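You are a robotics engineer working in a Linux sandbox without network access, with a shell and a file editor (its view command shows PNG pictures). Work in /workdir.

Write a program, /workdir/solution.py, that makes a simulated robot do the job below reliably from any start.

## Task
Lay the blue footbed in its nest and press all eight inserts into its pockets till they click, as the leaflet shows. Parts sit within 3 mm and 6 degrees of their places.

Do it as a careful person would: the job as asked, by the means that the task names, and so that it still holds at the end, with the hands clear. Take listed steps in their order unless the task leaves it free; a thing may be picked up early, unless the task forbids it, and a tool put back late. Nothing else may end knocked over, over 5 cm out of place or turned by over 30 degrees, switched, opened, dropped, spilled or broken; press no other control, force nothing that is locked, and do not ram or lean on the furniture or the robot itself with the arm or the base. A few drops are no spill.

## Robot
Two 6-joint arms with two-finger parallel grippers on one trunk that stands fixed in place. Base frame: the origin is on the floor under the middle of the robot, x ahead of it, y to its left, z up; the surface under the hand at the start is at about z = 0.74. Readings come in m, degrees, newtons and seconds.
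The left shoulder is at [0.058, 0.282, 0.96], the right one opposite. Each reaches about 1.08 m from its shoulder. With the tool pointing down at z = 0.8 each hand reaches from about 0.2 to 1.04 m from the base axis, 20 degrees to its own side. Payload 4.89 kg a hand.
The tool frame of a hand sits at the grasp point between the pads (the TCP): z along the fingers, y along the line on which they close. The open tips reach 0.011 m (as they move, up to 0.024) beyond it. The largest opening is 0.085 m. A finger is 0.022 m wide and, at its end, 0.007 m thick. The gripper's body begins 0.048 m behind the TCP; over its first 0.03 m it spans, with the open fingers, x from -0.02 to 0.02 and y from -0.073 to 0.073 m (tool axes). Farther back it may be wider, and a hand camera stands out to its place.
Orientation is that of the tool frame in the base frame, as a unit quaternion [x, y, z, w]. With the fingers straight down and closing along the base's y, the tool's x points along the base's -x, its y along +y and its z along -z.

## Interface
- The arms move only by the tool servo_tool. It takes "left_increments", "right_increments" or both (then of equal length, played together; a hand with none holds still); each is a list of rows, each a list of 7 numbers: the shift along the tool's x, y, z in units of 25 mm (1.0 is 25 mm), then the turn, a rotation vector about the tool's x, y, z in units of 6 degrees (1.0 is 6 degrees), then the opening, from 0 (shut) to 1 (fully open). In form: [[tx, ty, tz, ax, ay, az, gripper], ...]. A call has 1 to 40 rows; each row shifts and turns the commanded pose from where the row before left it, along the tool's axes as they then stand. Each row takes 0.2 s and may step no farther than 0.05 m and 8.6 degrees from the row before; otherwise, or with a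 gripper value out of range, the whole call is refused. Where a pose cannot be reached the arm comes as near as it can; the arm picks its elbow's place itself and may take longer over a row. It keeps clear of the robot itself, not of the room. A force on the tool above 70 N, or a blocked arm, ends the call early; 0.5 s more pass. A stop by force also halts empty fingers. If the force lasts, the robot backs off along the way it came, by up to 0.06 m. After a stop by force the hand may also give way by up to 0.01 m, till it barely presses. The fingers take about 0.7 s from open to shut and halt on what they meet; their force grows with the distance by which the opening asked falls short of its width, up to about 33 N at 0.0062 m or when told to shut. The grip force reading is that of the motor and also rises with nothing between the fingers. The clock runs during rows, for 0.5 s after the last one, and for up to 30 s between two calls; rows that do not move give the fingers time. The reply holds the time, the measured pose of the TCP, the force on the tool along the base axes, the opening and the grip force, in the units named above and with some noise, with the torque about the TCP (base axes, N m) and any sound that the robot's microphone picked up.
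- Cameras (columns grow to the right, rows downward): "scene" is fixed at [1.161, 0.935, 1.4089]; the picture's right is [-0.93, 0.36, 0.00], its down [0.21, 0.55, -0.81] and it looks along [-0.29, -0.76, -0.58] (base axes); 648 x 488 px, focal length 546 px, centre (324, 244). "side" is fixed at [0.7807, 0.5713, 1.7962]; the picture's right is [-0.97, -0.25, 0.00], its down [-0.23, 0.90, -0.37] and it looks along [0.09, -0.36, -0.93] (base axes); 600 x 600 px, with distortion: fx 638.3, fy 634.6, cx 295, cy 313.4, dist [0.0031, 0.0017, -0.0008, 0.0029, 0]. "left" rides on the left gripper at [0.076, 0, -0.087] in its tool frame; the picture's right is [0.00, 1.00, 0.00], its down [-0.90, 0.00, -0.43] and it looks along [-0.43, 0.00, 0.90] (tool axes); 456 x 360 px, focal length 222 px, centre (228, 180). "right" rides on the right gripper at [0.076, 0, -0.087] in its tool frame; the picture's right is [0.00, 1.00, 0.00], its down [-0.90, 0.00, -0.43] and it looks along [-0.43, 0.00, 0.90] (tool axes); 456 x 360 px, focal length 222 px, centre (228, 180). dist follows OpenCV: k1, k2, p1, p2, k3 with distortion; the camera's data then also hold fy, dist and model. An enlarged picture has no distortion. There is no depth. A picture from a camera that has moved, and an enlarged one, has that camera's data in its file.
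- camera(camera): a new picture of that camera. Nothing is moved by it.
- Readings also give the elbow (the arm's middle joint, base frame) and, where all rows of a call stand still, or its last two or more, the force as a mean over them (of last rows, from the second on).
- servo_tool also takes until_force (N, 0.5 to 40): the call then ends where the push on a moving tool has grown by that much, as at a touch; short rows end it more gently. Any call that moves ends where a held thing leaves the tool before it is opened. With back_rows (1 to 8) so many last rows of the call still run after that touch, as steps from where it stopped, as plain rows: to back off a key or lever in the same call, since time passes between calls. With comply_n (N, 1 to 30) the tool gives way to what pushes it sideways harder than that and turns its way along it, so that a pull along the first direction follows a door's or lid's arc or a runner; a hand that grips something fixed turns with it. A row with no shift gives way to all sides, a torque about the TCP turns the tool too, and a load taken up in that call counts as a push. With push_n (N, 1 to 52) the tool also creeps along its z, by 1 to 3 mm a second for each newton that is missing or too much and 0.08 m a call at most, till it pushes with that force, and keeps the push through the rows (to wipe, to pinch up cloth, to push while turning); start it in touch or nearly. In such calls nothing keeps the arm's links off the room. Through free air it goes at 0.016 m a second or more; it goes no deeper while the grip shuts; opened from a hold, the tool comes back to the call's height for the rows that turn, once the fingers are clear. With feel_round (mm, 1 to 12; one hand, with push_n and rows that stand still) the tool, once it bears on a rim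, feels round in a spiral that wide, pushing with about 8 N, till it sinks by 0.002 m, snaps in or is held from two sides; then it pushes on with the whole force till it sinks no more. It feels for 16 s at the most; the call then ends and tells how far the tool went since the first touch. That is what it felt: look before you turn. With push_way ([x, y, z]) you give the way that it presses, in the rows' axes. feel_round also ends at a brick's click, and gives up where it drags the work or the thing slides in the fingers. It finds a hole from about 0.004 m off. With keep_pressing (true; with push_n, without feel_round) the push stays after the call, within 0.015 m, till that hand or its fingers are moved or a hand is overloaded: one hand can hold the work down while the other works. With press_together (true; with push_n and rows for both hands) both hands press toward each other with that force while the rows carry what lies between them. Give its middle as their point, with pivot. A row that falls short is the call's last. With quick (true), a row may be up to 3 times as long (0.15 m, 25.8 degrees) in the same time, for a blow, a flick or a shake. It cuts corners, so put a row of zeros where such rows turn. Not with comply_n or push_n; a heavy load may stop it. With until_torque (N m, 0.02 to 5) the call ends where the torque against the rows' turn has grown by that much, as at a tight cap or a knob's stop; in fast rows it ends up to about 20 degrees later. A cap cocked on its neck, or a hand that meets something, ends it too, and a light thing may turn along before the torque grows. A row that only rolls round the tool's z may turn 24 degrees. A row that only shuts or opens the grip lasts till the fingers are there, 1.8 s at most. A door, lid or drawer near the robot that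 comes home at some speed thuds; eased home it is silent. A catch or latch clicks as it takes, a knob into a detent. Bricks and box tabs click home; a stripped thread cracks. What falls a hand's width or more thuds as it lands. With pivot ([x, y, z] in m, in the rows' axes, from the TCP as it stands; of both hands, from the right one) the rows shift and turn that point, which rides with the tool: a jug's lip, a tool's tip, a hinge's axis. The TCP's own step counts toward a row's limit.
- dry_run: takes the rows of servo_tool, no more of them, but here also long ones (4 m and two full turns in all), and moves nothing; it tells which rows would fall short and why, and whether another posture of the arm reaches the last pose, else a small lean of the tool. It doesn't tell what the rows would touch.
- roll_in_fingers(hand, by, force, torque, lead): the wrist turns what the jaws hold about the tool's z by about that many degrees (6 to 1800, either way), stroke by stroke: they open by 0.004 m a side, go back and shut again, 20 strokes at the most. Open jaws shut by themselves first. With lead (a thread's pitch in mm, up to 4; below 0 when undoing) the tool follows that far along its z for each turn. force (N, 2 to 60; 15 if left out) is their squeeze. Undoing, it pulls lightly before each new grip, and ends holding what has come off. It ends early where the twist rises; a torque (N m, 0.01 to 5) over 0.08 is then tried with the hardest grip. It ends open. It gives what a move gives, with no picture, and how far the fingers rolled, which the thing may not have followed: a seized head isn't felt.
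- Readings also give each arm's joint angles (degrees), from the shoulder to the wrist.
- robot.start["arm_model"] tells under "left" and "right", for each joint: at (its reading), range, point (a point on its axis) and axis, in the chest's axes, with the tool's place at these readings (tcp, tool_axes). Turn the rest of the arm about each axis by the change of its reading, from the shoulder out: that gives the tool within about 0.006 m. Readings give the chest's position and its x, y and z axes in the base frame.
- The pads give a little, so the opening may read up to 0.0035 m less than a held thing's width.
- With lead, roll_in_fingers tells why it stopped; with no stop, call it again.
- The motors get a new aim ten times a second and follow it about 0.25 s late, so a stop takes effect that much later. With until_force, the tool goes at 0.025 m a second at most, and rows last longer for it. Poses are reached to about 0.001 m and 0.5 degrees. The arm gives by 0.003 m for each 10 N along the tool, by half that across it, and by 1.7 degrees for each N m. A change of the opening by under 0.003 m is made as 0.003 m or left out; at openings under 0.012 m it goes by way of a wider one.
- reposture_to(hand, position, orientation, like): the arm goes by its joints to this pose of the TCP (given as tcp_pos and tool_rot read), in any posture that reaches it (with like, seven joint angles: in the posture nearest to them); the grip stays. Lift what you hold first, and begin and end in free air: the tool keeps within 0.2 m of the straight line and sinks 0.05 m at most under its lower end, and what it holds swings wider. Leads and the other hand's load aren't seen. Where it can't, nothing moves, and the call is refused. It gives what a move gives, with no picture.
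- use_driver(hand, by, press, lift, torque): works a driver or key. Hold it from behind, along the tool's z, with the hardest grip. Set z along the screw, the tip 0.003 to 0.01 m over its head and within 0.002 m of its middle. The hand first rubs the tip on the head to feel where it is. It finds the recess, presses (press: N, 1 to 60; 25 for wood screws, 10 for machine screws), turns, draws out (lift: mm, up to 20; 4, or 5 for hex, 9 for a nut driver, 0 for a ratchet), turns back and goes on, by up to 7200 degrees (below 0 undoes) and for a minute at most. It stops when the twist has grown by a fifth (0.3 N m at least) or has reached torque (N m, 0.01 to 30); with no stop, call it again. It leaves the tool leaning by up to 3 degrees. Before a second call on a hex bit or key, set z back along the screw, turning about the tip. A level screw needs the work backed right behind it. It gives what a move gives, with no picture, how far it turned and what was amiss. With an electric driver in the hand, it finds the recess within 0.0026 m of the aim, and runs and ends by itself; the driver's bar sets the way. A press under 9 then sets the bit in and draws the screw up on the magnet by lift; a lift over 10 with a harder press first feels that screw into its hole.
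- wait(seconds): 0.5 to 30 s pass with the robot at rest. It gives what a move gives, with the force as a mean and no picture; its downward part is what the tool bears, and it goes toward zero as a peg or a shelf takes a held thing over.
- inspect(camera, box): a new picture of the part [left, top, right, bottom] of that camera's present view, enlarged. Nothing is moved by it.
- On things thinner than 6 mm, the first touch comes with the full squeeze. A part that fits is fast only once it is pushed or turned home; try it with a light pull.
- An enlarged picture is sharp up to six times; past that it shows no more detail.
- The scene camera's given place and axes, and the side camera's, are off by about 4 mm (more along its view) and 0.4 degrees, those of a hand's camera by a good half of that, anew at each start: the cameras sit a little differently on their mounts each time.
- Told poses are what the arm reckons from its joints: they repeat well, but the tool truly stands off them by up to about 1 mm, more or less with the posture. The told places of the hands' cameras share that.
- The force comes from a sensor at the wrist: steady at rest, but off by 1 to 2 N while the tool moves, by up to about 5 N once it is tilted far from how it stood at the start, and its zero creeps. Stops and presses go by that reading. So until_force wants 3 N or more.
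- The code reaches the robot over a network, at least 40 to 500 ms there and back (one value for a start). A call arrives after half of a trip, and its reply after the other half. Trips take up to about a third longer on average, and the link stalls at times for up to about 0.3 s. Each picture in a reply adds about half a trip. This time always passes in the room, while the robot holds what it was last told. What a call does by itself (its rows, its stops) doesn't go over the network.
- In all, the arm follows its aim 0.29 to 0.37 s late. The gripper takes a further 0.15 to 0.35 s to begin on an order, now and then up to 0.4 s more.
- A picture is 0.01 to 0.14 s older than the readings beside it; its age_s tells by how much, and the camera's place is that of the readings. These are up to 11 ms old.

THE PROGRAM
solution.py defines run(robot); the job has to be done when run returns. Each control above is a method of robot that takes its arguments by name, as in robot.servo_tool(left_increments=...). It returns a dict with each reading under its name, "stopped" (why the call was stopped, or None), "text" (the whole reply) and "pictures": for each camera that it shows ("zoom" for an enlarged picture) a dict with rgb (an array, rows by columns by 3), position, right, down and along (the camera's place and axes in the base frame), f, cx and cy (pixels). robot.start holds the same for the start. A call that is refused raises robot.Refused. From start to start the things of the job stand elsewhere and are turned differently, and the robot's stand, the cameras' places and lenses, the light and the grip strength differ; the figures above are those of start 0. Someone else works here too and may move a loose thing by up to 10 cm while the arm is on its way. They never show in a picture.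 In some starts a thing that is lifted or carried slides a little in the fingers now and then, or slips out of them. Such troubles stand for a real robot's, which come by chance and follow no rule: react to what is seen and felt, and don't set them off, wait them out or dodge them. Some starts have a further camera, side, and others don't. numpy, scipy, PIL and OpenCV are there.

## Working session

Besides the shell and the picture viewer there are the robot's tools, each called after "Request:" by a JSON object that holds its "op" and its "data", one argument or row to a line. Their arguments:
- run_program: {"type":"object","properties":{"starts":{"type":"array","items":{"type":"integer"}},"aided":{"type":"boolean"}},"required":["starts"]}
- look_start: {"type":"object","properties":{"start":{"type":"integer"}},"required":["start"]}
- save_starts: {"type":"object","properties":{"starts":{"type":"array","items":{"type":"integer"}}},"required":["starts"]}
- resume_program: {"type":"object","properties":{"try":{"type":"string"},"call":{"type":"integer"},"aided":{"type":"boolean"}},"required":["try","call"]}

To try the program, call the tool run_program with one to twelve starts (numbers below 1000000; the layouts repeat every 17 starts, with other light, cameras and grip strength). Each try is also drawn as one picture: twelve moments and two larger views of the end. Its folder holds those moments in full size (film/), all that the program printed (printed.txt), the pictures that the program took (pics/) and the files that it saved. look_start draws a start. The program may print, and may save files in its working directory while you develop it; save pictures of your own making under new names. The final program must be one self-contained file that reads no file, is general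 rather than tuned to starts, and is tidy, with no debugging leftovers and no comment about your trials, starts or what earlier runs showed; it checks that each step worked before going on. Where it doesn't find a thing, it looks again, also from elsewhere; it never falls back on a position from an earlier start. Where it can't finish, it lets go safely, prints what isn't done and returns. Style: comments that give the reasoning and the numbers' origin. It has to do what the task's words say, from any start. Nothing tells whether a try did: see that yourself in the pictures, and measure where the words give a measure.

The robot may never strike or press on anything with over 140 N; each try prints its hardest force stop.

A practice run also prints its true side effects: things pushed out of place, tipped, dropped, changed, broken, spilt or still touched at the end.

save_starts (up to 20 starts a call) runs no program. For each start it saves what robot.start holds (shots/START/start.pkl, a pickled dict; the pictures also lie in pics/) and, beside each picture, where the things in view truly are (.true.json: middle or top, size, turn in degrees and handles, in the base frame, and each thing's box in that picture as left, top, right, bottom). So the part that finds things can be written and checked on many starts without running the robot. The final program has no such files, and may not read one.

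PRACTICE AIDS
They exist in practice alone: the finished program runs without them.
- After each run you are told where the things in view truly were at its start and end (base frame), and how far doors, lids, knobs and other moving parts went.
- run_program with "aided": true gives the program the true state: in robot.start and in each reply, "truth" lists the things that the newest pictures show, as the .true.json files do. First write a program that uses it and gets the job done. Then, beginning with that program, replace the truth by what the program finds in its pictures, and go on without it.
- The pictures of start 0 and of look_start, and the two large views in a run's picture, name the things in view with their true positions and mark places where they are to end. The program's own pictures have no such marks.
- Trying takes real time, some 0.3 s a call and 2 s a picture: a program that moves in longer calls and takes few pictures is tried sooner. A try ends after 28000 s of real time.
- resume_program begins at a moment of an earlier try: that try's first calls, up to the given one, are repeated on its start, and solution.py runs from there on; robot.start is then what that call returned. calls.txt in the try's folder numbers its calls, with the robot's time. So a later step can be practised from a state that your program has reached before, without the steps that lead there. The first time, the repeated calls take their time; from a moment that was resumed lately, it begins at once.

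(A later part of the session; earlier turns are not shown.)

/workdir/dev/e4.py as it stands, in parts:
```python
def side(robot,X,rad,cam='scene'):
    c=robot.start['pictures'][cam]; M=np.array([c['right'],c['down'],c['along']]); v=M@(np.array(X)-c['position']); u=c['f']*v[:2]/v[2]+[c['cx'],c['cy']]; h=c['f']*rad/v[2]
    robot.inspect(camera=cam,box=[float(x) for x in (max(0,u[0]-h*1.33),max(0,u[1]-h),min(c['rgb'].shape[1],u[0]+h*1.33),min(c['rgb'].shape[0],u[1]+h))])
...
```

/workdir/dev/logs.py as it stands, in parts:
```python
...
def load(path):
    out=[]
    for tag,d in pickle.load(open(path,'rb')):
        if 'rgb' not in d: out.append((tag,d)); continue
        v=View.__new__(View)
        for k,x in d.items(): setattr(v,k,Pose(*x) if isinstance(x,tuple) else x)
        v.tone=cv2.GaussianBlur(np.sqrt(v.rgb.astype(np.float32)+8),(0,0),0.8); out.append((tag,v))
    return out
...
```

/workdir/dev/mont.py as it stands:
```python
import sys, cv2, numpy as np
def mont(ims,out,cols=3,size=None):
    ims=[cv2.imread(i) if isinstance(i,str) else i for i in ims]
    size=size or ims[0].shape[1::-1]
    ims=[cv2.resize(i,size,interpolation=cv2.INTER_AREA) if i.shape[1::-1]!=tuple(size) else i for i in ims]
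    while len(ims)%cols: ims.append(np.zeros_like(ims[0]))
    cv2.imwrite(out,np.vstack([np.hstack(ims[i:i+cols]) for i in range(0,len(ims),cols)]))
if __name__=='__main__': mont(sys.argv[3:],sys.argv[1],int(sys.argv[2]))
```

```bash
cd /workdir && cat src/80_job.py; cat dev/trace.py dev/build.sh
```

```text
# --------------------------------------------------------------------------------------- job
TABLE = 0.74    # as told; the height that is worked with is felt on the nest
# Hand poses from which the camera covers the table; 1.04 m is over the leaflet's top edge.
SURVEYS = [
    [Pose([0.62, 0.12, 1.08], pointing_down(0, -8)), Pose([0.80, 0.05, 1.06], pointing_down(0)),
     Pose([0.88, 0.38, 1.06], pointing_down(0, 10))],
    [Pose([0.85, 0.55, 1.06], pointing_down(-40, 10)), Pose([0.65, 0.35, 1.06], pointing_down(-40)),
     Pose([0.60, 0.00, 1.06], pointing_down(-40))],
]
PARKED = [0.36, -0.36, 1.08]    # the right hand, out of the left one's way and view
LIKELY = 1.1    # search score: a perfect match gets 2, edges or colour alone at most 1
SETBACKS = 8    # allowed for each step


def misfit(pose, home, part):
    """How far a part is from its home: sideways and up (m), in yaw and in tilt (degrees)."""
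    off = home.inverse() @ pose
    yaw = min(abs(wrap(off.yaw - twin)) for twin in part.twins) if part.twins else 0.0
    return np.hypot(*off.t[:2]), off.t[2], yaw, off.tilt


class Job:
    def __init__(self, robot):
        self.robot = robot
        self.arm = Arm(robot, "left")
        self.eye = Eye(self.arm)
        self.room = Room(self.arm, TABLE)
        self.hand = Hand(self.arm, self.eye, self.room)
        self.nest = None        # the pose of its plate, once measured
        self.bed = None         # the footbed's pose, once it lies in the nest
        self.seated = []        # the slots that are done
        self.views = []         # the latest survey
        self.cast = np.zeros(2)
        self.last_seen = {}     # by part
        self.shunned = []       # tool poses at which taking has failed in this step

    # Finding things

    def survey(self, poses):
        self.arm.jaws, self.views = FULLY_OPEN, []
        for pose in poses:
            self.hand.travel(pose)
            self.views.append(self.eye.wide())
        self.cast = colour_cast(self.views)

    def loose(self, views, part):
        """Likely places of the part in these views, other than where it is already seated."""
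        height = {FOOTBED: 0.02, NEST_MARK: 0.012}.get(part, 0.014)
        floor = 0.5 if part is NEST_MARK else LIKELY    # the mark has no colour of its own
        known = [self.bed @ slot.place for slot in self.seated if slot.part is part and self.bed]
        found = []
        for score, pose in best_places(views, part, self.room.table + height, self.cast, 4):
            if score > floor and all(np.linalg.norm((pose.t - other.t)[:2]) > 0.012 for other in known + found):
                found.append(pose)
        return found

    def leads(self, part):
        """Places worth a closer look: where it was last, then what old and new surveys show."""
        if part in self.last_seen:
            yield self.last_seen[part].t
        for poses in [None] + SURVEYS:
            if poses:
                self.survey(poses)
            yield from [pose.t for pose in self.loose(self.views, part)[:3]]

    def locate(self, part):
        """Finds a part and measures it from two sides. Returns its shape as it lies, and its pose."""
        distance = 0.2 if part.radius < 0.1 else 0.27
        for lead in self.leads(part):
            self.arm.jaws = FULLY_OPEN
            self.hand.look_from(lead, distance, -28)
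            around = self.eye.wide()
            hits = self.loose([around], part)
            if not hits:
                continue
            near = next((hit for hit in hits if np.linalg.norm((hit.t - lead)[:2]) < 0.02), hits[0])
            if np.linalg.norm((near.t - lead)[:2]) > 0.02:
                self.hand.look_from(near.t, distance, -28)
                around = self.eye.wide()
            views = [around if part is FOOTBED else self.hand.picture(part, near, 0.02)]
            self.hand.look_from(near.t, distance, 28)
            views.append(self.hand.picture(part, near, 0.02))
            shapes = [part, RIB_ON_SIDE] if part is RIB_PART else [part]
            shape, pose, share = max(((shape, *exact_pose(shape, views, near.t, self.cast)) for shape in shapes),
                                     key=lambda result: result[2])
            if share > 0.55 and self.plausible(shape, pose):
                self.last_seen[part] = pose
                self.note_inserts([around], part, pose)
                return shape, pose
        raise Setback("it can't be found")

    def plausible(self, part, pose):
        """An empty pocket has an insert's outline, too, but doesn't stand over the footbed."""
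        if self.bed and part is not FOOTBED:
            x, y, z = self.bed.inverse() @ pose.t
            if cv2.pointPolygonTest(np.float32(SOLE), (x, y), False) > 0:
                return z > 1.5 * MM
        return 0.005 < pose.t[2] - self.room.table < 0.05

    def note_inserts(self, views, wanted=None, at=None, name="inserts"):
        """Enters the loose inserts as obstacles; wide views place them to about 2 mm."""
        self.room.solids[name] = solids = []
        for part in {slot.part for slot in SLOTS if slot not in self.seated}:
            for pose in self.loose(views, part)[:sum(slot.part is part for slot in SLOTS)]:
                if part is not wanted or np.linalg.norm((pose.t - at.t)[:2]) > 0.012:
                    solids.append(Solid(part, pose.raised(3 * MM), 2 * MM))

    def note_bed(self, pose):
        self.bed = pose
        self.room.solids["footbed"] = [] if pose is None else (
            [Solid(FOOTBED, pose)] + [Solid(slot.part, pose @ slot.place) for slot in self.seated])

    def note_nest(self, pose):
        self.nest = pose
        self.room.solids["nest"] = [Solid(NEST_PLATE, pose)] + [Solid(PIN, pose @ pin) for pin in PIN_PLACES]
        self.room.ground = np.vstack([self.room.ground, pose @ NEST_PLATE.corners])

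    def note_surroundings(self):
        """Enters the leaflet, the inserts' board and the mat from the survey."""
        room = self.room
        leaflet = find_leaflet(self.views, room.table)
        if leaflet is None:
            raise Setback("the leaflet, which the hand has to keep clear of, can't be found")
        room.solids["leaflet"] = [Solid(LEAFLET, leaflet)]
        room.table_yaw = leaflet.yaw    # it stands along the table's far side
        room.ground = find_mat(self.views, room.table, self.cast)
        boards = [fit(BOARD.edges, pose, (0.01, 0.5 * MM, 0.1, 4), self.views, 8 * MM)
                  for _, pose in best_places(self.views, BOARD, room.table + BOARD.thick, self.cast)[:6]]
        board, share = max(boards, key=lambda result: result[1])
        if share > 0.5:
            board = Pose.flat([*board.t[:2], room.table + BOARD.thick], board.yaw)
            room.solids["board"] = [Solid(BOARD, board)]
            room.ground = np.vstack([room.ground, board @ BOARD.corners])

    # The steps

    def prepare(self):
        """Surveys the table, feels its height on the nest, and calibrates the camera there."""
        self.survey(SURVEYS[0])
        self.note_surroundings()
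        for lead in self.leads(NEST_MARK):
            mark = self.find_mark(lead)
            if mark:
                break
        else:
            raise Setback("the nest can't be found")
        views = []
        for yaw in (80, 0, -80):
            pose = Pose(mark.t + 0.05 * direction(yaw) + 0.1 * UP, pointing_down(yaw))
            self.hand.travel(self.hand.within_bounds(pose))
            views.append(self.eye.wide())
        self.arm.jaws = 0.0
        tool = self.hand.within_bounds(Pose(mark.t + tip_reach(0) * UP, pointing_down(0)))
        height = self.hand.touch(mark.t, tool.at_height(mark.t[2] + tip_reach(0)))
        mark, miss = self.eye.calibrate(views, NEST_MARK.edges, mark.at_height(height) @ MARK_PLACE)
        if miss > 0.3 * MM:
            raise Setback("the views of the nest don't agree")
        self.room.table = height - NEST_PLATE.thick
        self.survey(SURVEYS[0])
        self.note_surroundings()
        self.note_nest(mark @ MARK_PLACE.inverse())

    def find_mark(self, lead):
        """The pose of the nest's mark if a look at that place shows it, else None."""
        self.arm.jaws = FULLY_OPEN
        self.hand.look_from(lead, 0.25, 0)
        view = self.eye.wide()
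        marks = [fit(NEST_MARK.edges, pose, (0.01, 5 * MM, 0.5, 4), [view], 8 * MM)
                 for pose in self.loose([view], NEST_MARK)]
        mark, share = max(marks, key=lambda result: result[1], default=(None, 0))
        return Pose.flat(mark.t, mark.yaw) if share > 0.65 else None

    def carry(self, shape, pose, plan):
        """Takes the part; a hold that fails is shunned in the next plan."""
        try:
            self.hand.take(shape, pose, plan)
        except Setback:
            self.shunned.append(pose @ plan.hold)
            raise

    def free_places(self, part, pose, count, suits=lambda place: True):
        self.note_inserts(self.views, name="inserts in the survey")
        places = ((cost, place) for cost, place in self.room.free_places(part, pose) if suits(place))
        places = list(itertools.islice(places, count))
        del self.room.solids["inserts in the survey"]
        return places

    def lay_footbed(self):
        room, hand = self.room, self.hand
        _, pose = self.locate(FOOTBED)
        home = self.nest @ BED_PLACE
        side, up, yaw, tilt = misfit(pose, home, FOOTBED)
        if side < 2.5 * MM and up < 1.5 * MM and yaw < 1.5 and tilt < 1.2:
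            self.note_bed(Pose.flat(pose.at_height(home.t[2]).t, pose.yaw))
            return
        if "footbed's board" not in room.solids:
            room.solids["footbed's board"] = [Solid(FOOTBED_BOARD, pose.raised(-FOOTBED.thick))]
            room.ground = np.vstack([room.ground, pose @ FOOTBED.corners])

        def by_waist(place, most_lean):
            plan = room.plan(place, GRIPS[FOOTBED], [(0, home)])
            return plan if plan and plan.hold.tilt < most_lean else None

        plan = by_waist(pose, 18)
        if plan:
            self.carry(FOOTBED, pose, plan)
            hand.travel(hand.tool_for(home))
            hand.check_load()
            view = self.eye.wide()
            hand.measure_load(view)
            hand.lower(home.raised(-MM))
            self.last_seen[FOOTBED] = hand.let_go()
            return
        places = self.free_places(FOOTBED, pose, 30, lambda place: by_waist(place, 10))
        plan = room.plan(pose, GRIPS[FOOTBED] + RIM_GRIPS, places, self.shunned)
        if not plan:
            raise Setback("there is no way to take it")
        self.carry(FOOTBED, pose, plan)
        self.last_seen[FOOTBED] = hand.set_down(plan.goal)

    def insert(self, slot):
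        room, part = self.room, slot.part
        shape, pose = self.locate(part)
        if shape is part:
            for other in SLOTS:
                if other.part is part and other not in self.seated and self.in_pocket(other, pose):
                    return self.press(other)
        if shape is not part:
            return self.roll_over(part, shape, pose)
        plan = room.plan(pose, GRIPS[part], self.entries(slot), self.shunned)
        if plan:
            self.carry(part, pose, plan)
            pose = self.enter(slot, self.bed.inverse() @ plan.goal)
            if not self.in_pocket(slot, pose):
                raise Setback("it lies beside its pocket")
            return self.press(slot)
        plan = room.plan(pose, GRIPS[part], self.free_places(part, pose, 60), self.shunned)
        if not plan:
            raise Setback("there is no way to take it")
        self.carry(part, pose, plan)
        self.last_seen[part] = self.hand.set_down(plan.goal)

    def entries(self, slot):
        """Poses in which the insert may be let go, with their costs.

        Best is level and 1 mm into the pocket or more. For a far pocket it may be tipped
        outward with the hand, and next to seated inserts it may have to drop from the rim.
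        """
        home = self.bed @ slot.place
        across = direction(heading(home.t - self.arm.base) - 90)
        goals = []
        for yaw, tip, depth in itertools.product(slot.part.twins or range(0, 360, 15), (0, 3, 6), (1, 0)):
            goal = Pose(home.t, turn(tip * across) @ home.R @ turn(yaw * UP))
            low = (goal @ slot.part.corners)[:, 2].min()
            goals.append((2 * tip + 6 * (1 - depth), goal.raised(self.bed.t[2] - depth * MM - low)))
        return goals

    def roll_over(self, part, shape, pose):
        """Lays a part flat that lies on its side: taken with the hand leaning one way, it is
        put down with the hand leaning the other way, past its tipping point of 37 degrees."""
        goals = []
        for (cost, place), roll, gap in itertools.product(self.free_places(shape, pose, 40), (-62, 62), (2, 4, 6)):
            goal = place @ Pose(R=turn([roll, 0, 0]))
            low = (goal @ shape.corners)[:, 2].min()
            goals.append((cost + gap / 2, goal.raised(self.room.table + gap * MM - low)))
        plan = self.room.plan(pose, GRIPS[shape], goals, self.shunned)
        if not plan:
            raise Setback("there is no way to turn it over")
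        self.carry(shape, pose, plan)
        self.last_seen[part] = self.hand.set_down(plan.goal)

    def measure_bed(self, view, covers):
        """The footbed's pose as this view shows it, which cancels the view's own errors."""
        covers = covers + [self.bed @ slot.place @ slot.part.corners for slot in self.seated]
        pose, share = fit(FOOTBED.edges, self.bed, (2 * MM, 0.2 * MM, 0.1, 0.5), [view], 3 * MM, covers)
        if share < 0.45:
            self.note_bed(None)
            raise Setback("the footbed is no longer where it was")
        return pose

    def enter(self, slot, place):
        """Sets the held insert into its pocket and lets go. Returns where it then lies.

        `place` is the planned pose in the footbed's frame.
        """
        hand, part = self.hand, slot.part
        place = place.raised(-(place @ part.corners)[:, 2].min())   # just at the rim
        for _ in range(3):
            hand.travel(hand.tool_for(self.bed @ place))
            hand.check_load()
            view = self.eye.close((self.bed @ place).t + 0.008 * UP, 0.055)
            hand.measure_load(view)
            rim = self.measure_bed(view, [view.tool @ hand.held @ part.corners]) @ place
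            # As deep as the fingers allow, but short of the snap, which begins at 4.8 mm.
            fingers = hand.tool_for(rim) @ hand_points(self.arm.jaws, hand.grip.loose)
            depth = np.clip(self.room.gap(fingers) + 0.5 * MM, 0, 3.5 * MM)
            short = hand.lower(rim.raised(-depth))
            if short < max(depth - 0.7 * MM, 0.5 * MM):
                break
        pose = self.last_seen[part] = hand.let_go()
        view = hand.picture(part, pose, 0.025)
        pose, share = fit(part.edges, pose.raised(-MM), (2 * MM, 2 * MM, 5, 3 if part.twins else 0.01), [view], 3 * MM)
        if share < 0.5:
            raise Setback("it isn't where it was let go")
        return self.bed @ self.measure_bed(view, [pose @ part.corners]).inverse() @ pose

    def in_pocket(self, slot, pose):
        side, up, yaw, tilt = misfit(pose, self.bed @ slot.place, slot.part)
        return side < 2.5 * MM and up < POCKET_DEPTH + 2 * MM and yaw < 5 and tilt < 15

    def press(self, slot):
        """Presses on the insert's middle with the fingertips, harder each time, until it snaps."""
        arm, home = self.arm, self.bed @ slot.place
        arm.jaws = 0.024 if slot.part is RING_PART else 0.0     # the ring is pressed on both sides
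        tools = []
        for yaw, lean in itertools.product(range(0, 360, 15), range(0, 17, 2)):
            R = pointing_down(yaw, lean)
            # A leaning finger bears on its low edge.
            tools.append(Pose(home.t - R @ [min(lean, 4) * 2.5 * MM, 0, tip_reach(arm.jaws)], R))
        roll = arm.posture(arm.aim)[1]
        tool = min(tools, key=lambda tool: self.room.trouble(tool, arm.jaws) + tool.tilt / 4
                   + abs(arm.posture(tool)[1] - roll) / 200)
        snaps = arm.snaps
        self.hand.travel(tool)
        self.hand.move(tool.raised(0.012))
        for force in (18, 32):
            arm.feel(tool.raised(-0.03), force)
            if arm.snaps > snaps:
                break
        self.hand.move(self.hand.aloft(tool))
        if arm.snaps == snaps:
            raise Setback("it didn't click")
        self.seated.append(slot)
        self.last_seen.pop(slot.part, None)
        self.note_bed(self.bed)

    def recover(self):
        """Puts down what the hand still holds, on a free place or else where it is."""
        hand, arm = self.hand, self.arm
        arm.aim = arm.pose
        if hand.part and arm.gripping:
            part, pose = hand.part, arm.pose @ hand.held
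            places = self.free_places(part, pose, 1, lambda place: self.room.allows(hand.tool_for(place)))
            if places:
                self.last_seen[part] = hand.set_down(places[0][1])
            else:
                hand.lower(pose.at_height(self.room.table + part.thick))
                self.last_seen[part] = hand.let_go()
        elif hand.part:
            self.last_seen[hand.part] = arm.pose @ hand.held
            hand.part = None
        hand.move(hand.aloft(arm.aim))

    def next_step(self):
        if self.nest is None:
            return "find the nest", self.prepare
        if self.bed is None:
            return "lay the footbed in its nest", self.lay_footbed
        for slot in SLOTS:
            if slot not in self.seated:
                return f"press in the {slot.name}", functools.partial(self.insert, slot)
        return None, None

    def work(self):
        """Does the steps in their order. Returns the step at which it had to give up, or None."""
        rounds = collections.Counter()
        while True:
            name, step = self.next_step()
            if not rounds[name]:
                self.shunned = []
            rounds[name] += 1
            if step is None or rounds[name] > SETBACKS:
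                return name
            try:
                step()
            except Setback as setback:
                print(f"To {name}: {setback}.")
                self.recover()


def run(robot):
    right = Arm(robot, "right")
    right.line(Pose(PARKED, right.pose.R), step=0.045)
    job = Job(robot)
    undone = job.work()
    job.hand.travel(SURVEYS[0][0])
    print(f"Not done: {undone}, and the steps after it." if undone else "The footbed is complete.")


# ---- dev tracing
import pickle, time, traceback
LOG=[]; OUT=open('trace.txt','w'); STATE={}
def say(*a):
    arm=STATE.get('arm'); print('[%d v%d]'%(STATE.get('calls',0),len(LOG)),*a,file=OUT,flush=True)
def P(p): return '(%.1f %.1f %.1f y%.1f t%.1f)'%(*(p.t*1e3),p.yaw,p.tilt) if p is not None else 'None'
def D(a,b):
    s,r=a.offset_from(b); return 'd(%.2f %.2f %.2f | %.1f %.1f %.1f)'%(*(s*1e3),*r)
def wrapm(cls,name,after=None,before=None):
    f=getattr(cls,name)
    def g(self,*a,**k):
        b=before(self,*a,**k) if before else None
        r=f(self,*a,**k)
        if after: after(self,r,b,*a,**k)
        return r
    setattr(cls,name,g)
wrapm(Eye,'as_view',lambda s,v,b,*a: LOG.append(('v',{k:((x.t,x.R) if isinstance(x,Pose) else x) for k,x in v.__dict__.items() if k!='tone'})))
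def _read(s,r,b,reply):
    STATE['reply']=reply
    for l in reply['text'].split('\n'):
        if l.startswith('heard') or (l.startswith('stopped') and 'as much as was asked' not in l) or not (l.startswith(('left','right','chest','time','stopped')) or reply['time']==0): say('   text:',l[:200])
wrapm(Arm,'read',_read)
def F(s): r=STATE['reply']; return 'F%s op %.1f gf %.1f'%(r['left_wrist_force'],s.opening*1e3,r['left_grip_force'])
wrapm(Arm,'feel',lambda s,r,b,goal,force=3: say('  feel',force,r,D(s.pose,goal),F(s)))
wrapm(Arm,'set_jaws',lambda s,r,b,o: say('  jaws %.1f'%(o*1e3),F(s),D(s.pose,s.aim)))
wrapm(Arm,'trust_reading',before=lambda s: say('  astray',D(s.pose,s.aim)) if np.linalg.norm(s.pose.t-s.aim.t)>.0013 or np.linalg.norm(s.pose.offset_from(s.aim)[1])>.7 else None)
_fit=fit
def fit(*a,**k):
    r=_fit(*a,**k); STATE.setdefault('fits',[]).append(r); return r
def last(): return STATE['fits'][-1]
_ex=exact_pose
def exact_pose(part,views,near,cast):
    r=_ex(part,views,near,cast); say(' exact',part.colour,P(r[0]),'%.2f'%r[1]); return r
wrapm(Eye,'calibrate',lambda s,r,b,*a: say(' calibrated',P(r[0]),'miss %.2f'%(r[1]*1e3),D(s.mount,Pose())))
wrapm(Room,'plan',lambda s,r,b,pose,grips,goals,*a: say(' plan',len(goals),r and ('cost %.1f w %.1f bite %.1f'%(r.cost,r.grip.width*1e3,r.grip.bite*1e3),'take',P(pose@r.hold),'goal',P(r.goal))) if a or r is None and 0 else None)
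wrapm(Hand,'take',lambda s,r,b,part,pose,plan: say(' took',D(last()[0],pose),'%.2f'%last()[1],F(s.arm)))
def _ml(s,r,b,v):
    sh=[x[1] for x in STATE['fits'][b[1]:]]; say(' in hand',D(s.held,b[0]),np.round(sh,2),F(s.arm))
wrapm(Hand,'measure_load',_ml,lambda s,v:(s.held,len(STATE['fits'])))
wrapm(Job,'measure_bed',lambda s,r,b,*a: say(' bed',D(r,s.bed),'%.2f'%last()[1]))
wrapm(Job,'in_pocket',lambda s,r,b,slot,pose: say(' pocket',r,D(pose,s.bed@slot.place)) if np.linalg.norm(pose.t-(s.bed@slot.place).t)<.03 else None)
wrapm(Job,'next_step',lambda s,r,b: say('==',r[0],'t',STATE['reply']['time']))
wrapm(Job,'find_mark',lambda s,r,b,l: say(' mark',P(r)))
wrapm(Job,'note_surroundings',lambda s,r,b: say(' room',{k:[P(x.to_own.inverse()) for x in v][:1] for k,v in s.room.solids.items()},len(s.room.ground)))
wrapm(Job,'recover',before=lambda s: say('!! SETBACK',traceback.format_exc().strip().split('\n')[-1][-150:]))
class Counting:
    def __init__(s,r): s.r=r
    def __getattr__(s,n):
        x=getattr(s.r,n)
        if n in('start','Refused'): return x
        def g(**k): STATE['calls']=STATE.get('calls',0)+1; return x(**k)
        return g
_run=run
def run(robot):
    try: _run(Counting(robot))
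    finally: pickle.dump(LOG,open('log.pkl','wb'))
#!/bin/sh
# usage: build.sh [dev tail ...]
cd /workdir; cat src/[0-9]*.py > dev/sol.py; cat dev/sol.py "$@" > solution.py; python3 -m py_compile solution.py
```

```bash
cd /workdir && ls runs | tail -20; ls start0/pics shots | head -60; cat dev/lv.py; cat dev/reach.py | head -30; cat runs/012_start2/trace.txt | head -60
```

```text
006_start0
008_start1
008_start12
008_start15
008_start16
008_start2
008_start4
008_start6
008_start8
009_start0
010_start0
011_start0
012_start1
012_start12
012_start16
012_start2
012_start3
012_start4
012_start5
012_start8
shots:
0
1
10
11
12
13
14
15
16
17
18
19
2
20
21
22
23
24
25
26
27
28
29
3
30
31
32
33
34
35
36
4
5
6
7
8
9

start0/pics:
000_left.json
000_left.png
000_right.json
000_right.png
000_scene.json
000_scene.png
000_side.json
000_side.png
from logs import *
from mont import mont
import glob
def views(run,start): return [v for t,v in load(glob.glob(f'/workdir/runs/{run:03d}_start{start}/log.pkl')[0])]
def bgr(v,g=1.3): return np.clip(v.rgb[...,::-1]*g,0,255).astype('uint8')
def P(p): return '(%.1f %.1f %.1f y%.1f t%.1f)'%(*(p.t*1e3),p.yaw,p.tilt)
if __name__=='__main__':
    V=views(int(sys.argv[1]),int(sys.argv[2])); idx=[int(a)-1 for a in sys.argv[3:]]
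    ims=[]
    for i in idx:
        im=bgr(V[i]).copy(); cv2.putText(im,'v%d'%(i+1),(4,16),0,.5,(0,255,255),1); ims.append(im)
    mont(ims,'/tmp/a.png',min(3,len(ims)),(456,360))
import sys,json,glob; sys.path.insert(0,'dev')
from base import *
def truth(i):
    th={}
    for f in sorted(glob.glob(f'shots/{i}/pics/*.true.json')):
        for t in json.load(open(f))['things']: th[(t['name'],tuple(t['centre']))]=t
    return list(th.values())
if __name__=='__main__':
  for i in range(17):
    T=truth(i); b=[t for t in T if t['name']=='blue footbed'][0]; n=[t for t in T if t['name']=='footbed nest'][0]
    def at(b,x,y): return np.array(b['centre'])+rz(np.radians(b['yaw']))@[x,y,0]
    def minlean(P,yaw,w):
        for l in range(0,70):
            R=tool(yaw,l)
            if ik(P-R[:,2]*tip(w),R)[0]<0.812: return l
    out=[minlean(at(b,x,.012),b['yaw']+s,.07) for x in (-.092,-.06,-.035) for s in (0,)]
    rim=minlean(at(b,-.096,.013)+[0,.028,0],0,.017)
    pk=[]
    for x,y in ((-.096,.013),(-.035,0),(.046,.023),(.046,-.023),(.099,.02),(.099,-.02)):
        P=at(n,x,y)+[0,0,.012]; pk.append(minlean(P,np.degrees(np.arctan2(P[1]-.42,P[0]-.06))+8,.04))
    far=[(t['name'][:6],minlean(np.array(t['centre']),np.degrees(np.arctan2(t['centre'][1]-.42,t['centre'][0]-.06))+8,.04)) for t in T if t.get('size',[1])[0]<.06]
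    print(i,'bed yaw',b['yaw'],'across',out,'rim',rim,'| nest',n['yaw'],pk,[f for f in far if f[1]])
[1 v1] == find the nest t 0.0
[7 v4]  room {'leaflet': ['(1040.9 50.6 745.4 y-134.6 t62.0)'], 'board': ['(734.1 -34.7 748.0 y45.0 t0.0)']} 271
[9 v5]  mark (894.4 223.4 753.9 y166.3 t0.0)
[18 v8]   feel 3 True d(0.14 -0.16 9.68 | -0.1 0.0 0.1) F[0.0, -0.2, 1.1] op 0.0 gf 30.1
[18 v8]  calibrated (892.2 222.3 752.2 y166.2 t0.0) miss 0.07 d(-1.08 -1.71 1.16 | 0.3 -0.1 -0.0)
[21 v9]   astray d(-0.50 -0.80 -1.00 | -0.0 -0.1 0.2)
[23 v10]   astray d(2.30 0.00 0.60 | 0.0 0.1 -0.2)
[25 v11]  room {'leaflet': ['(1037.6 49.5 743.8 y-134.5 t62.0)'], 'board': ['(731.3 -36.5 747.6 y45.0 t0.0)']} 292
[25 v11] == lay the footbed in its nest t 59.0
[29 v13]  exact blue (1107.5 362.8 764.6 y-53.7 t0.1) 0.84
[29 v13]  plan 30 ('cost 10.7 w 18.4 bite 3.7', 'take', '(1037.9 470.8 785.8 y-143.6 t20.0)', 'goal', '(860.0 440.0 748.6 y-68.7 t0.0)')
[33 v14]   feel 4 False d(0.10 -0.22 0.39 | -0.1 -0.2 -0.4) F[-1.3, -0.1, 0.3] op 33.6 gf 0.1
[34 v14]   jaws 0.0 F[-1.2, -0.3, 0.6] op 16.0 gf 38.6 d(0.20 -0.22 0.59 | -0.2 -0.2 0.2)
[35 v14]  took d(-0.43 0.23 0.26 | -0.0 0.0 0.0) 0.93 F[-0.9, -0.2, -0.7] op 12.8 gf 39.2
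[38 v14]   feel 3 True d(0.59 -0.19 1.00 | -0.3 -0.2 0.2) F[-0.8, -0.3, 1.0] op 12.8 gf 38.8
[39 v14]   jaws 25.9 F[-1.0, -0.2, 0.6] op 25.6 gf 0.0 d(0.69 -0.09 -0.03 | -0.3 -0.2 0.2)
[40 v14] == lay the footbed in its nest t 112.1
[41 v14]   astray d(0.69 1.23 0.40 | -0.3 -0.3 0.1)
[44 v16]  exact blue (858.9 439.8 748.6 y-69.5 t0.1) 0.84
[48 v17]   feel 4 False d(0.18 -0.28 0.41 | 0.0 0.1 0.3) F[-0.3, 0.2, -0.1] op 85.2 gf 0.1
[49 v17]   jaws 62.6 F[1.4, -0.7, 4.5] op 65.2 gf 5.8 d(0.18 -0.88 2.41 | -0.0 0.0 -0.2)
[50 v17]  took d(-0.53 0.07 0.04 | -0.0 0.0 -0.0) 0.89 F[-0.4, -0.2, -1.0] op 64.8 gf 4.6
[52 v18]  in hand d(0.65 0.48 0.14 | -0.0 -0.6 -0.4) [0.59 0.76 0.84 0.73 0.55 0.45 0.47 0.35] F[-0.1, 0.3, -0.3] op 64.8 gf 3.8
[54 v18]   feel 3 True d(0.53 -0.26 6.54 | 0.2 -0.1 0.3) F[0.0, -0.3, 0.6] op 64.8 gf 4.8
[55 v18]   jaws 84.6 F[-0.2, -0.4, 0.3] op 84.4 gf 0.0 d(0.53 -0.26 0.12 | 0.2 -0.1 0.3)
[56 v18] == lay the footbed in its nest t 149.6
[60 v20]  exact blue (892.1 222.5 767.8 y166.3 t3.6) 0.83
[64 v21]   feel 4 False d(-0.07 -0.67 0.01 | -0.2 0.1 0.1) F[-0.3, -0.1, 0.1] op 84.4 gf 0.1
[65 v21]   jaws 62.6 F[-0.9, 0.1, 2.8] op 64.4 gf 5.6 d(0.03 -0.67 1.91 | -0.2 0.1 0.1)
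[66 v21]  took d(0.55 -0.07 -0.21 | 0.1 -0.4 -0.1) 0.89 F[0.0, -0.1, -1.0] op 64.4 gf 4.7
[68 v22]  in hand d(-0.43 0.50 1.03 | -0.1 -0.3 -0.2) [0.62 0.82 0.85 0.67 0.55 0.44 0.47 0.42] F[-0.3, 0.0, -0.5] op 64.4 gf 4.8
[70 v22]   feel 3 True d(-0.05 0.40 6.32 | -0.0 0.2 0.0) F[-0.1, 0.1, 0.8] op 64.4 gf 4.5
[71 v22]   jaws 84.6 F[-0.3, 0.1, 0.4] op 84.8 gf 0.0 d(-0.05 0.50 -0.02 | -0.0 0.2 0.0)
[72 v22] == lay the footbed in its nest t 180.9
[76 v24]  exact blue (891.6 223.2 767.3 y166.1 t3.3) 0.83
[80 v25]   feel 4 False d(0.37 0.13 0.46 | -0.1 0.3 0.0) F[-0.1, -0.2, 0.1] op 84.8 gf 0.0
[81 v25]   jaws 62.6 F[-1.5, 0.3, 3.9] op 64.8 gf 6.7 d(0.17 0.23 2.76 | -0.1 0.3 0.0)
[82 v25]  took d(-0.70 -0.53 -0.44 | 0.5 -0.5 0.0) 0.87 F[-0.5, 0.0, -1.1] op 64.4 gf 4.7
[84 v26]  in hand d(-0.33 0.35 0.00 | 0.4 -0.3 -0.3) [0.64 0.8  0.87 0.72 0.61 0.57 0.49 0.46] F[-0.3, -0.2, -0.5] op 64.4 gf 4.6
[86 v26]   feel 3 True d(-0.44 0.23 6.28 | -0.1 -0.0 -0.1) F[-0.1, 0.2, 0.6] op 64.8 gf 5.5
[87 v26]   jaws 84.6 F[-0.4, 0.2, 0.1] op 85.2 gf 0.0 d(-0.44 0.23 -0.06 | -0.1 -0.0 -0.1)
[88 v26] == lay the footbed in its nest t 216.0
[92 v28]  exact blue (892.9 223.2 767.8 y165.8 t3.4) 0.84
[96 v29]   feel 4 False d(-0.03 -0.49 0.15 | -0.1 0.4 -0.2) F[-0.6, -0.2, 0.3] op 85.2 gf 0.0
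[97 v29]   jaws 62.6 F[-1.0, 0.3, 3.7] op 65.2 gf 5.9 d(0.07 -0.19 1.75 | -0.3 -0.1 -0.3)
[98 v29]  took d(-0.65 -0.53 -0.43 | 0.5 -0.6 0.0) 0.86 F[-0.1, 0.0, -0.7] op 64.8 gf 4.6
[100 v30]  in hand d(-0.06 0.32 0.16 | 0.5 -0.5 -0.3) [0.65 0.81 0.86 0.71 0.62 0.57 0.5  0.46] F[-0.2, -0.4, -0.5] op 64.8 gf 4.7
[102 v30]   feel 3 True d(0.06 -0.44 6.94 | 0.0 0.1 0.1) F[-0.2, -0.1, 0.9] op 64.8 gf 5.3
[103 v30]   jaws 84.6 F[-0.6, 0.1, 0.1] op 84.4 gf 0.0 d(0.06 -0.44 0.08 | 0.0 0.1 0.1)
[104 v30] == lay the footbed in its nest t 255.5
[108 v32]  exact blue (893.1 222.5 767.4 y166.0 t3.4) 0.84
[112 v33]   feel 4 False d(0.04 -0.01 0.12 | -0.1 0.1 -0.1) F[-0.3, 0.1, 0.0] op 84.4 gf 0.0
[113 v33]   jaws 62.6 F[-1.3, 0.0, 3.4] op 64.4 gf 6.4 d(-0.16 -0.01 2.02 | -0.1 0.1 -0.1)
[114 v33]  took d(-0.55 -0.03 -0.22 | 0.4 -0.7 0.0) 0.85 F[-0.2, -0.2, -1.1] op 64.4 gf 5.1
[116 v34]  in hand d(-0.05 0.19 -0.27 | 0.6 0.3 -0.4) [0.67 0.84 0.84 0.68 0.6  0.56 0.48 0.45] F[-0.4, -0.1, -0.3] op 64.4 gf 5.3
[118 v34]   feel 3 True d(-0.57 -0.43 7.13 | -0.0 -0.1 0.2) F[-0.3, -0.2, 0.9] op 64.4 gf 6.0
[119 v34]   jaws 84.6 F[-0.4, 0.0, 0.4] op 84.8 gf 0.0 d(-0.57 -0.43 -0.07 | -0.0 -0.1 0.2)
[120 v34] == lay the footbed in its nest t 294.8
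[121 v34]   astray d(-0.53 0.82 -1.40 | -0.2 -0.2 0.1)
[124 v36]  exact blue (892.5 222.6 767.4 y166.2 t3.3) 0.83
```

View /workdir/start0/pics/000_scene.png

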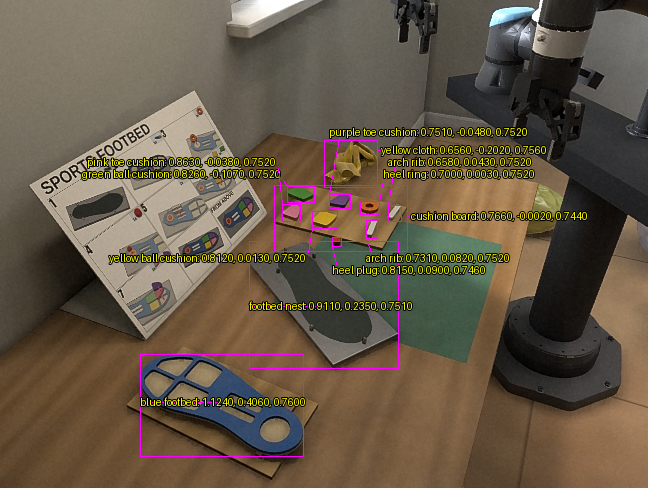

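```bash
cd /workdir && cat > /tmp/t.py <<'E'
import sys,json,glob,numpy as np
def truth(i):
    th={}
    for f in sorted(glob.glob(f'shots/{i}/pics/*.true.json')):
        for t in json.load(open(f))['things']: th[(t['name'],tuple(t['centre']))]=t
    return list(th.values())
known=('cushion','rib','heel','footbed')
for i in range(37):
    T=truth(i)
    ins=[t for t in T if any(k in t['name'] for k in known)]
    o=[t for t in T if not any(k in t['name'] for k in known)]
    print(i,[ (t['name'],np.round(t['centre'],2).tolist(),t.get('size'),'d=%.2f'%min(np.hypot(*(np.array(t['centre'])-u['centre'])[:2]) for u in ins)) for t in o], [f.split('/')[-1] for f in glob.glob(f'shots/{i}/pics/*side.png')])
print(truth(0))
E
python3 /tmp/t.py
```

```text
0 [('yellow cloth', [0.66, -0.2, 0.76], None, 'd=0.18')] ['000_side.png']
1 [('yellow cloth', [0.58, -0.13, 0.76], None, 'd=0.17')] ['000_side.png']
2 [('yellow cloth', [0.62, -0.24, 0.76], None, 'd=0.18')] ['000_side.png']
3 [('yellow cloth', [0.66, -0.2, 0.76], None, 'd=0.18')] ['000_side.png']
4 [('yellow cloth', [0.58, -0.13, 0.76], None, 'd=0.18')] ['000_side.png']
5 [('yellow cloth', [0.62, -0.24, 0.76], None, 'd=0.18')] ['000_side.png']
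6 [('yellow cloth', [0.62, -0.24, 0.76], None, 'd=0.18')] ['000_side.png']
7 [('yellow cloth', [0.58, -0.13, 0.76], None, 'd=0.18')] ['000_side.png']
8 [('yellow cloth', [0.62, -0.24, 0.76], None, 'd=0.18')] ['000_side.png']
9 [('yellow cloth', [0.62, -0.24, 0.76], None, 'd=0.17')] ['000_side.png']
10 [('yellow cloth', [0.58, -0.2, 0.76], None, 'd=0.18')] ['000_side.png']
11 [('yellow cloth', [0.62, -0.24, 0.76], None, 'd=0.18')] ['000_side.png']
12 [('yellow cloth', [0.62, -0.24, 0.76], None, 'd=0.18')] ['000_side.png']
13 [('yellow cloth', [0.62, -0.24, 0.76], None, 'd=0.18')] ['000_side.png']
14 [('yellow cloth', [0.62, -0.24, 0.76], None, 'd=0.19')] ['000_side.png']
15 [('yellow cloth', [0.62, -0.1, 0.76], None, 'd=0.18')] ['000_side.png']
16 [('yellow cloth', [0.62, -0.24, 0.76], None, 'd=0.18')] ['000_side.png']
17 [('yellow cloth', [0.66, -0.2, 0.76], None, 'd=0.18')] ['000_side.png']
18 [('yellow cloth', [0.58, -0.13, 0.76], None, 'd=0.17')] ['000_side.png']
19 [('yellow cloth', [0.62, -0.24, 0.76], None, 'd=0.18')] ['000_side.png']
20 [('yellow cloth', [0.66, -0.2, 0.76], None, 'd=0.18')] ['000_side.png']
21 [('yellow cloth', [0.58, -0.13, 0.76], None, 'd=0.18')] ['000_side.png']
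22 [('yellow cloth', [0.62, -0.24, 0.76], None, 'd=0.18')] ['000_side.png']
23 [('yellow cloth', [0.62, -0.24, 0.76], None, 'd=0.18')] ['000_side.png']
24 [('yellow cloth', [0.58, -0.13, 0.76], None, 'd=0.18')] ['000_side.png']
25 [('yellow cloth', [0.62, -0.24, 0.76], None, 'd=0.18')] ['000_side.png']
26 [('yellow cloth', [0.62, -0.24, 0.76], None, 'd=0.17')] ['000_side.png']
27 [('yellow cloth', [0.58, -0.2, 0.76], None, 'd=0.18')] ['000_side.png']
28 [('yellow cloth', [0.62, -0.24, 0.76], None, 'd=0.18')] ['000_side.png']
29 [('yellow cloth', [0.62, -0.24, 0.76], None, 'd=0.18')] ['000_side.png']
30 [('yellow cloth', [0.62, -0.24, 0.76], None, 'd=0.18')] ['000_side.png']
31 [('yellow cloth', [0.62, -0.24, 0.76], None, 'd=0.19')] ['000_side.png']
32 [('yellow cloth', [0.62, -0.1, 0.76], None, 'd=0.18')] ['000_side.png']
33 [('yellow cloth', [0.62, -0.24, 0.76], None, 'd=0.18')] ['000_side.png']
34 [('yellow cloth', [0.66, -0.2, 0.76], None, 'd=0.18')] ['000_side.png']
35 [('yellow cloth', [0.58, -0.13, 0.76], None, 'd=0.17')] ['000_side.png']
36 [('yellow cloth', [0.62, -0.24, 0.76], None, 'd=0.18')] ['000_side.png']
[{'name': 'footbed nest', 'centre': [0.911, 0.235, 0.751], 'size': [0.31, 0.13, 0.023], 'yaw': 100.0, 'tilt': 0, 'foot_top_z': [0.74, 0.763], 'box': [224, 260, 315, 435]}, {'name': 'blue footbed', 'centre': [1.124, 0.406, 0.76], 'size': [0.275, 0.101, 0.009], 'yaw': -48.0, 'tilt': 0, 'foot_top_z': [0.756, 0.765], 'box': [71, 332, 158, 485]}, {'name': 'heel ring', 'centre': [0.7, 0.003, 0.752], 'size': [0.04, 0.04, 0.009], 'yaw': -135.0, 'tilt': 0, 'foot_top_z': [0.748, 0.757], 'box': [407, 242, 431, 265]}, {'name': 'arch rib', 'centre': [0.731, 0.082, 0.752], 'size': [0.056, 0.012, 0.009], 'yaw': 52.0, 'tilt': 0, 'foot_top_z': [0.748, 0.757], 'box': [379,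 277, 406, 299]}, {'name': 'arch rib', 'centre': [0.658, 0.043, 0.752], 'size': [0.056, 0.012, 0.009], 'yaw': -138.0, 'tilt': 0, 'foot_top_z': [0.748, 0.757], 'box': [422, 269, 452, 287]}, {'name': 'green ball cushion', 'centre': [0.826, -0.107, 0.752], 'size': [0.054, 0.042, 0.009], 'yaw': -70.0, 'tilt': 0, 'foot_top_z': [0.748, 0.757], 'box': [351, 175, 377, 202]}, {'name': 'yellow ball cushion', 'centre': [0.812, 0.013, 0.752], 'size': [0.046, 0.041, 0.009], 'yaw': -141.0, 'tilt': 0, 'foot_top_z': [0.748, 0.757], 'box': [341, 231, 372, 257]}, {'name': 'purple toe cushion', 'centre': [0.751, -0.048, 0.752], 'size': [0.045, 0.037, 0.009], 'yaw': -130.0, 'tilt': 0, 'foot_top_z': [0.748, 0.757], 'box': [382, 216, 411, 237]}, {'name': 'pink toe cushion', 'centre': [0.863, -0.038, 0.752], 'size': [0.045, 0.039, 0.009], 'yaw': -144.0, 'tilt': 0, 'foot_top_z': [0.748, 0.757], 'box': [322, 202, 346, 227]}, {'name': 'heel plug', 'centre': [0.815, 0.09, 0.746], 'size': [0.018, 0.018, 0.012], 'yaw': 1.0, 'tilt': 0, 'foot_top_z': [0.74, 0.752], 'box': [340, 277, 350, 288]}, {'name': 'yellow cloth', 'centre': [0.656, -0.202, 0.756], 'corners': [[0.561, -0.271, 0.741], [0.625, -0.282, 0.744], [0.749, -0.148, 0.765], [0.716, -0.115, 0.761]], 'top_z': 0.796, 'own_corners': [[0.622, -0.174, 0.759], [0.561, -0.271, 0.741], [0.658, -0.136, 0.751], [0.731, -0.177, 0.745]], 'lies_open': 0.23, 'box': [409, 138, 514, 196]}, {'name': 'cushion board', 'centre': [0.766, -0.002, 0.744], 'size': [0.17, 0.25, 0.008], 'yaw': -135.0, 'tilt': 0, 'foot_top_z': [0.74, 0.748], 'box': [308, 175, 460, 322]}]
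```

```bash
cd /workdir/dev && cat logs.py base.py mont.py; grep -n "in hand" ../runs/012_start[1458]/trace.txt | awk -F: '!s[$1]++' ; python3 lv.py 12 2 18 19 20 6 7 8
```

```text
import sys; sys.path.insert(0,'/workdir/dev')
from sol import *
import pickle
def load(path):
    out=[]
    for tag,d in pickle.load(open(path,'rb')):
        if 'rgb' not in d: out.append((tag,d)); continue
        v=View.__new__(View)
        for k,x in d.items(): setattr(v,k,Pose(*x) if isinstance(x,tuple) else x)
        v.tone=cv2.GaussianBlur(np.sqrt(v.rgb.astype(np.float32)+8),(0,0),0.8); out.append((tag,v))
    return out
def draw(v,pts,k=2,gain=1.5,shown=None):
    im=cv2.resize(np.clip(v.rgb[...,::-1]*gain,0,255).astype('uint8'),None,fx=k,fy=k,interpolation=cv2.INTER_CUBIC)
    u=(v.project(pts)+.5)*k-.5
    for i,p in enumerate(u):
        if np.abs(p).max()<5000: cv2.circle(im,tuple(np.int32(p*16)),12,(255,255,255) if shown is None or shown[i] else (0,0,255),-1,cv2.LINE_AA,4)
    return im
def load8(s):
    L=pickle.load(open(f'/workdir/runs/008_start{s}/log.pkl','rb')); out=[]
    for l in L:
        if 'p' not in l: continue
        tool=Pose(l['p'],l['R']); c=tool.inverse()@told_camera(l); v=View(l,tool,l['opening'],c.t@c.R,Pose()); v.truth=l.get('truth'); out.append((l['tag'],v))
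    return out,L[-1]['things']
KIND={'heel ring':0,'heel plug':1,'arch rib':2,'yellow ball cushion':4,'green ball cushion':5,'pink toe cushion':6,'purple toe cushion':7}
np.set_printoptions(suppress=True,precision=2,linewidth=160)
import numpy as np, cv2, pickle
from scipy.spatial.transform import Rotation as Rot
def unit(v): v=np.asarray(v,float); return v/np.linalg.norm(v)
def rotv(v): return Rot.from_rotvec(v).as_matrix()
def rz(a): return rotv([0,0,a])
DOWN=np.diag([-1.,1,-1])
def tool(yaw,lean=0.):
    """yaw 0: camera toward the robot (-x). lean>0: fingers point away from camera side"""
    return rz(np.radians(yaw))@rotv([0,-np.radians(lean),0])@DOWN
def tip(w): return 0.011+np.sqrt(0.0575**2-(0.037-(0.085-w)/2)**2)-0.044
class H:
    def __init__(s,robot,side='left'):
        s.r=robot; s.side=side; s.take(robot.start); s.g=s.opening/0.085; s.g=min(1,s.g); s.log=[]
    def take(s,r):
        s.last=r
        if s.side+'_tcp_pos' in r:
            s.p=np.array(r[s.side+'_tcp_pos']); s.R=Rot.from_quat(r[s.side+'_tool_rot']).as_matrix()
            s.opening=r[s.side+'_opening']; s.F=np.array(r[s.side+'_wrist_force']); s.q=r[s.side+'_joint angles']
        return r
    def rows(s,p0,R0,p,R,step=0.03,turn=7):
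        rv=Rot.from_matrix(R0.T@R).as_rotvec()
        n=int(max(1,np.ceil(np.linalg.norm(p-p0)/step),np.ceil(np.degrees(np.linalg.norm(rv))/turn)))
        out=[];Rc=R0
        for i in range(n):
            out.append([*(Rc.T@(p-p0)/n/0.025),*(np.degrees(rv)/n/6),s.g]); Rc=Rc@rotv(rv/n)
        return out
    def servo(s,rows,**k):
        return s.take(s.r.servo_tool(**{s.side+'_increments':[[float(x) for x in r] for r in rows]},**k))
    def go(s,p,R=None,step=0.03,still=1,**k):
        p=np.array(p,float); R=s.R if R is None else R
        rows=s.rows(s.p,s.R,p,R,step)+[[0]*6+[s.g]]*still
        for i in range(0,len(rows),40): r=s.servo(rows[i:i+40],**k)
        print('go t=%.1f'%r['time'],p.round(4),'err mm',((s.p-p)*1e3).round(2),'deg',np.degrees(Rot.from_matrix(s.R@R.T).as_rotvec()).round(2),'q',s.q,'F',s.F,r['stopped'],list(r.get('pictures',{})))
        return r
    def grip(s,w,n=4):
        s.g=w/0.085; r=s.servo([[0]*6+[s.g]]*n); print('grip',w,s.opening,r[s.side+'_grip_force'],s.F,r['stopped']); return r
    def pic(s,box=None,tag=''):
        r=s.r.camera(camera=s.side) if box is None else s.r.inspect(camera=s.side,box=[float(b) for b in box])
        c=r['pictures'][s.side if box is None else 'zoom']
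        s.log.append(dict(c,p=s.p,R=s.R,opening=s.opening,tag=tag)); return c
    def zoom(s,X,rad,tag=''):
        C=s.p+s.R@[0.076,0,-0.087]; M=s.R@np.array([[0,1,0],[-0.9028,0,-0.43],[-0.43,0,0.9028]]).T
        v=M.T@(np.array(X)-C); u=222.5*v[:2]/v[2]+[228,180]; h=max(30,222.5*rad/v[2]); w=h*456/360
        return s.pic([max(0,u[0]-w),max(0,u[1]-h),min(456,u[0]+w),min(360,u[1]+h)],tag)
    def save(s,name='log.pkl'): pickle.dump(s.log,open(name,'wb'))
def ik(p,R,side='left'):
    sg=1 if side=='left' else -1
    b=np.array([0.06,0.42*sg,0.96]); z=R[:,2]; d=np.array(p)-0.242*z-b
    phi=np.arctan2(d[1],d[0])+sg*np.arcsin(0.1341/np.hypot(d[0],d[1]))
    u=np.array([np.cos(phi),np.sin(phi),0]); n=np.array([-u[1],u[0],0])
    a=-unit(np.cross(n,z)); P=d-0.1*a; r,h=P@u,P[2]; L=np.hypot(r,h)
    c=(L*L-0.425**2-0.392**2)/(2*0.425*0.392)
    q6=np.arctan2(R[:,1]@-a,R[:,0]@-a)
    return L,np.degrees([-sg*phi,np.arccos(np.clip(c,-1,1)),q6])
import sys, cv2, numpy as np
def mont(ims,out,cols=3,size=None):
    ims=[cv2.imread(i) if isinstance(i,str) else i for i in ims]
    size=size or ims[0].shape[1::-1]
    ims=[cv2.resize(i,size,interpolation=cv2.INTER_AREA) if i.shape[1::-1]!=tuple(size) else i for i in ims]
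    while len(ims)%cols: ims.append(np.zeros_like(ims[0]))
    cv2.imwrite(out,np.vstack([np.hstack(ims[i:i+cols]) for i in range(0,len(ims),cols)]))
if __name__=='__main__': mont(sys.argv[3:],sys.argv[1],int(sys.argv[2]))
../runs/012_start1/trace.txt:22:[52 v18]  in hand d(0.88 -0.11 -0.99 | -0.6 0.4 -0.4) [0.62 0.86 0.86 0.63 0.65 0.5  0.41 0.56] F[0.1, 0.2, -0.4] op 64.9 gf 4.8
../runs/012_start4/trace.txt:23:[51 v18]  in hand d(-0.06 0.51 0.22 | -0.0 -0.5 -0.4) [0.68 0.83 0.92 0.75 0.6  0.6  0.53 0.52] F[0.3, 0.4, -0.4] op 64.4 gf 4.7
../runs/012_start5/trace.txt:22:[51 v18]  in hand d(0.19 0.02 -0.17 | -0.4 0.0 -0.3) [0.73 0.91 0.83 0.69 0.62 0.56 0.52 0.48] F[0.1, 0.5, -0.7] op 64.4 gf 5.0
../runs/012_start8/trace.txt:31:[79 v29]  in hand d(-0.15 -0.28 0.24 | -0.1 -0.4 -0.9) [0.68 0.83 0.86 0.67 0.57 0.51 0.5  0.5 ] F[0.0, 0.2, 0.2] op 63.7 gf 5.3
```

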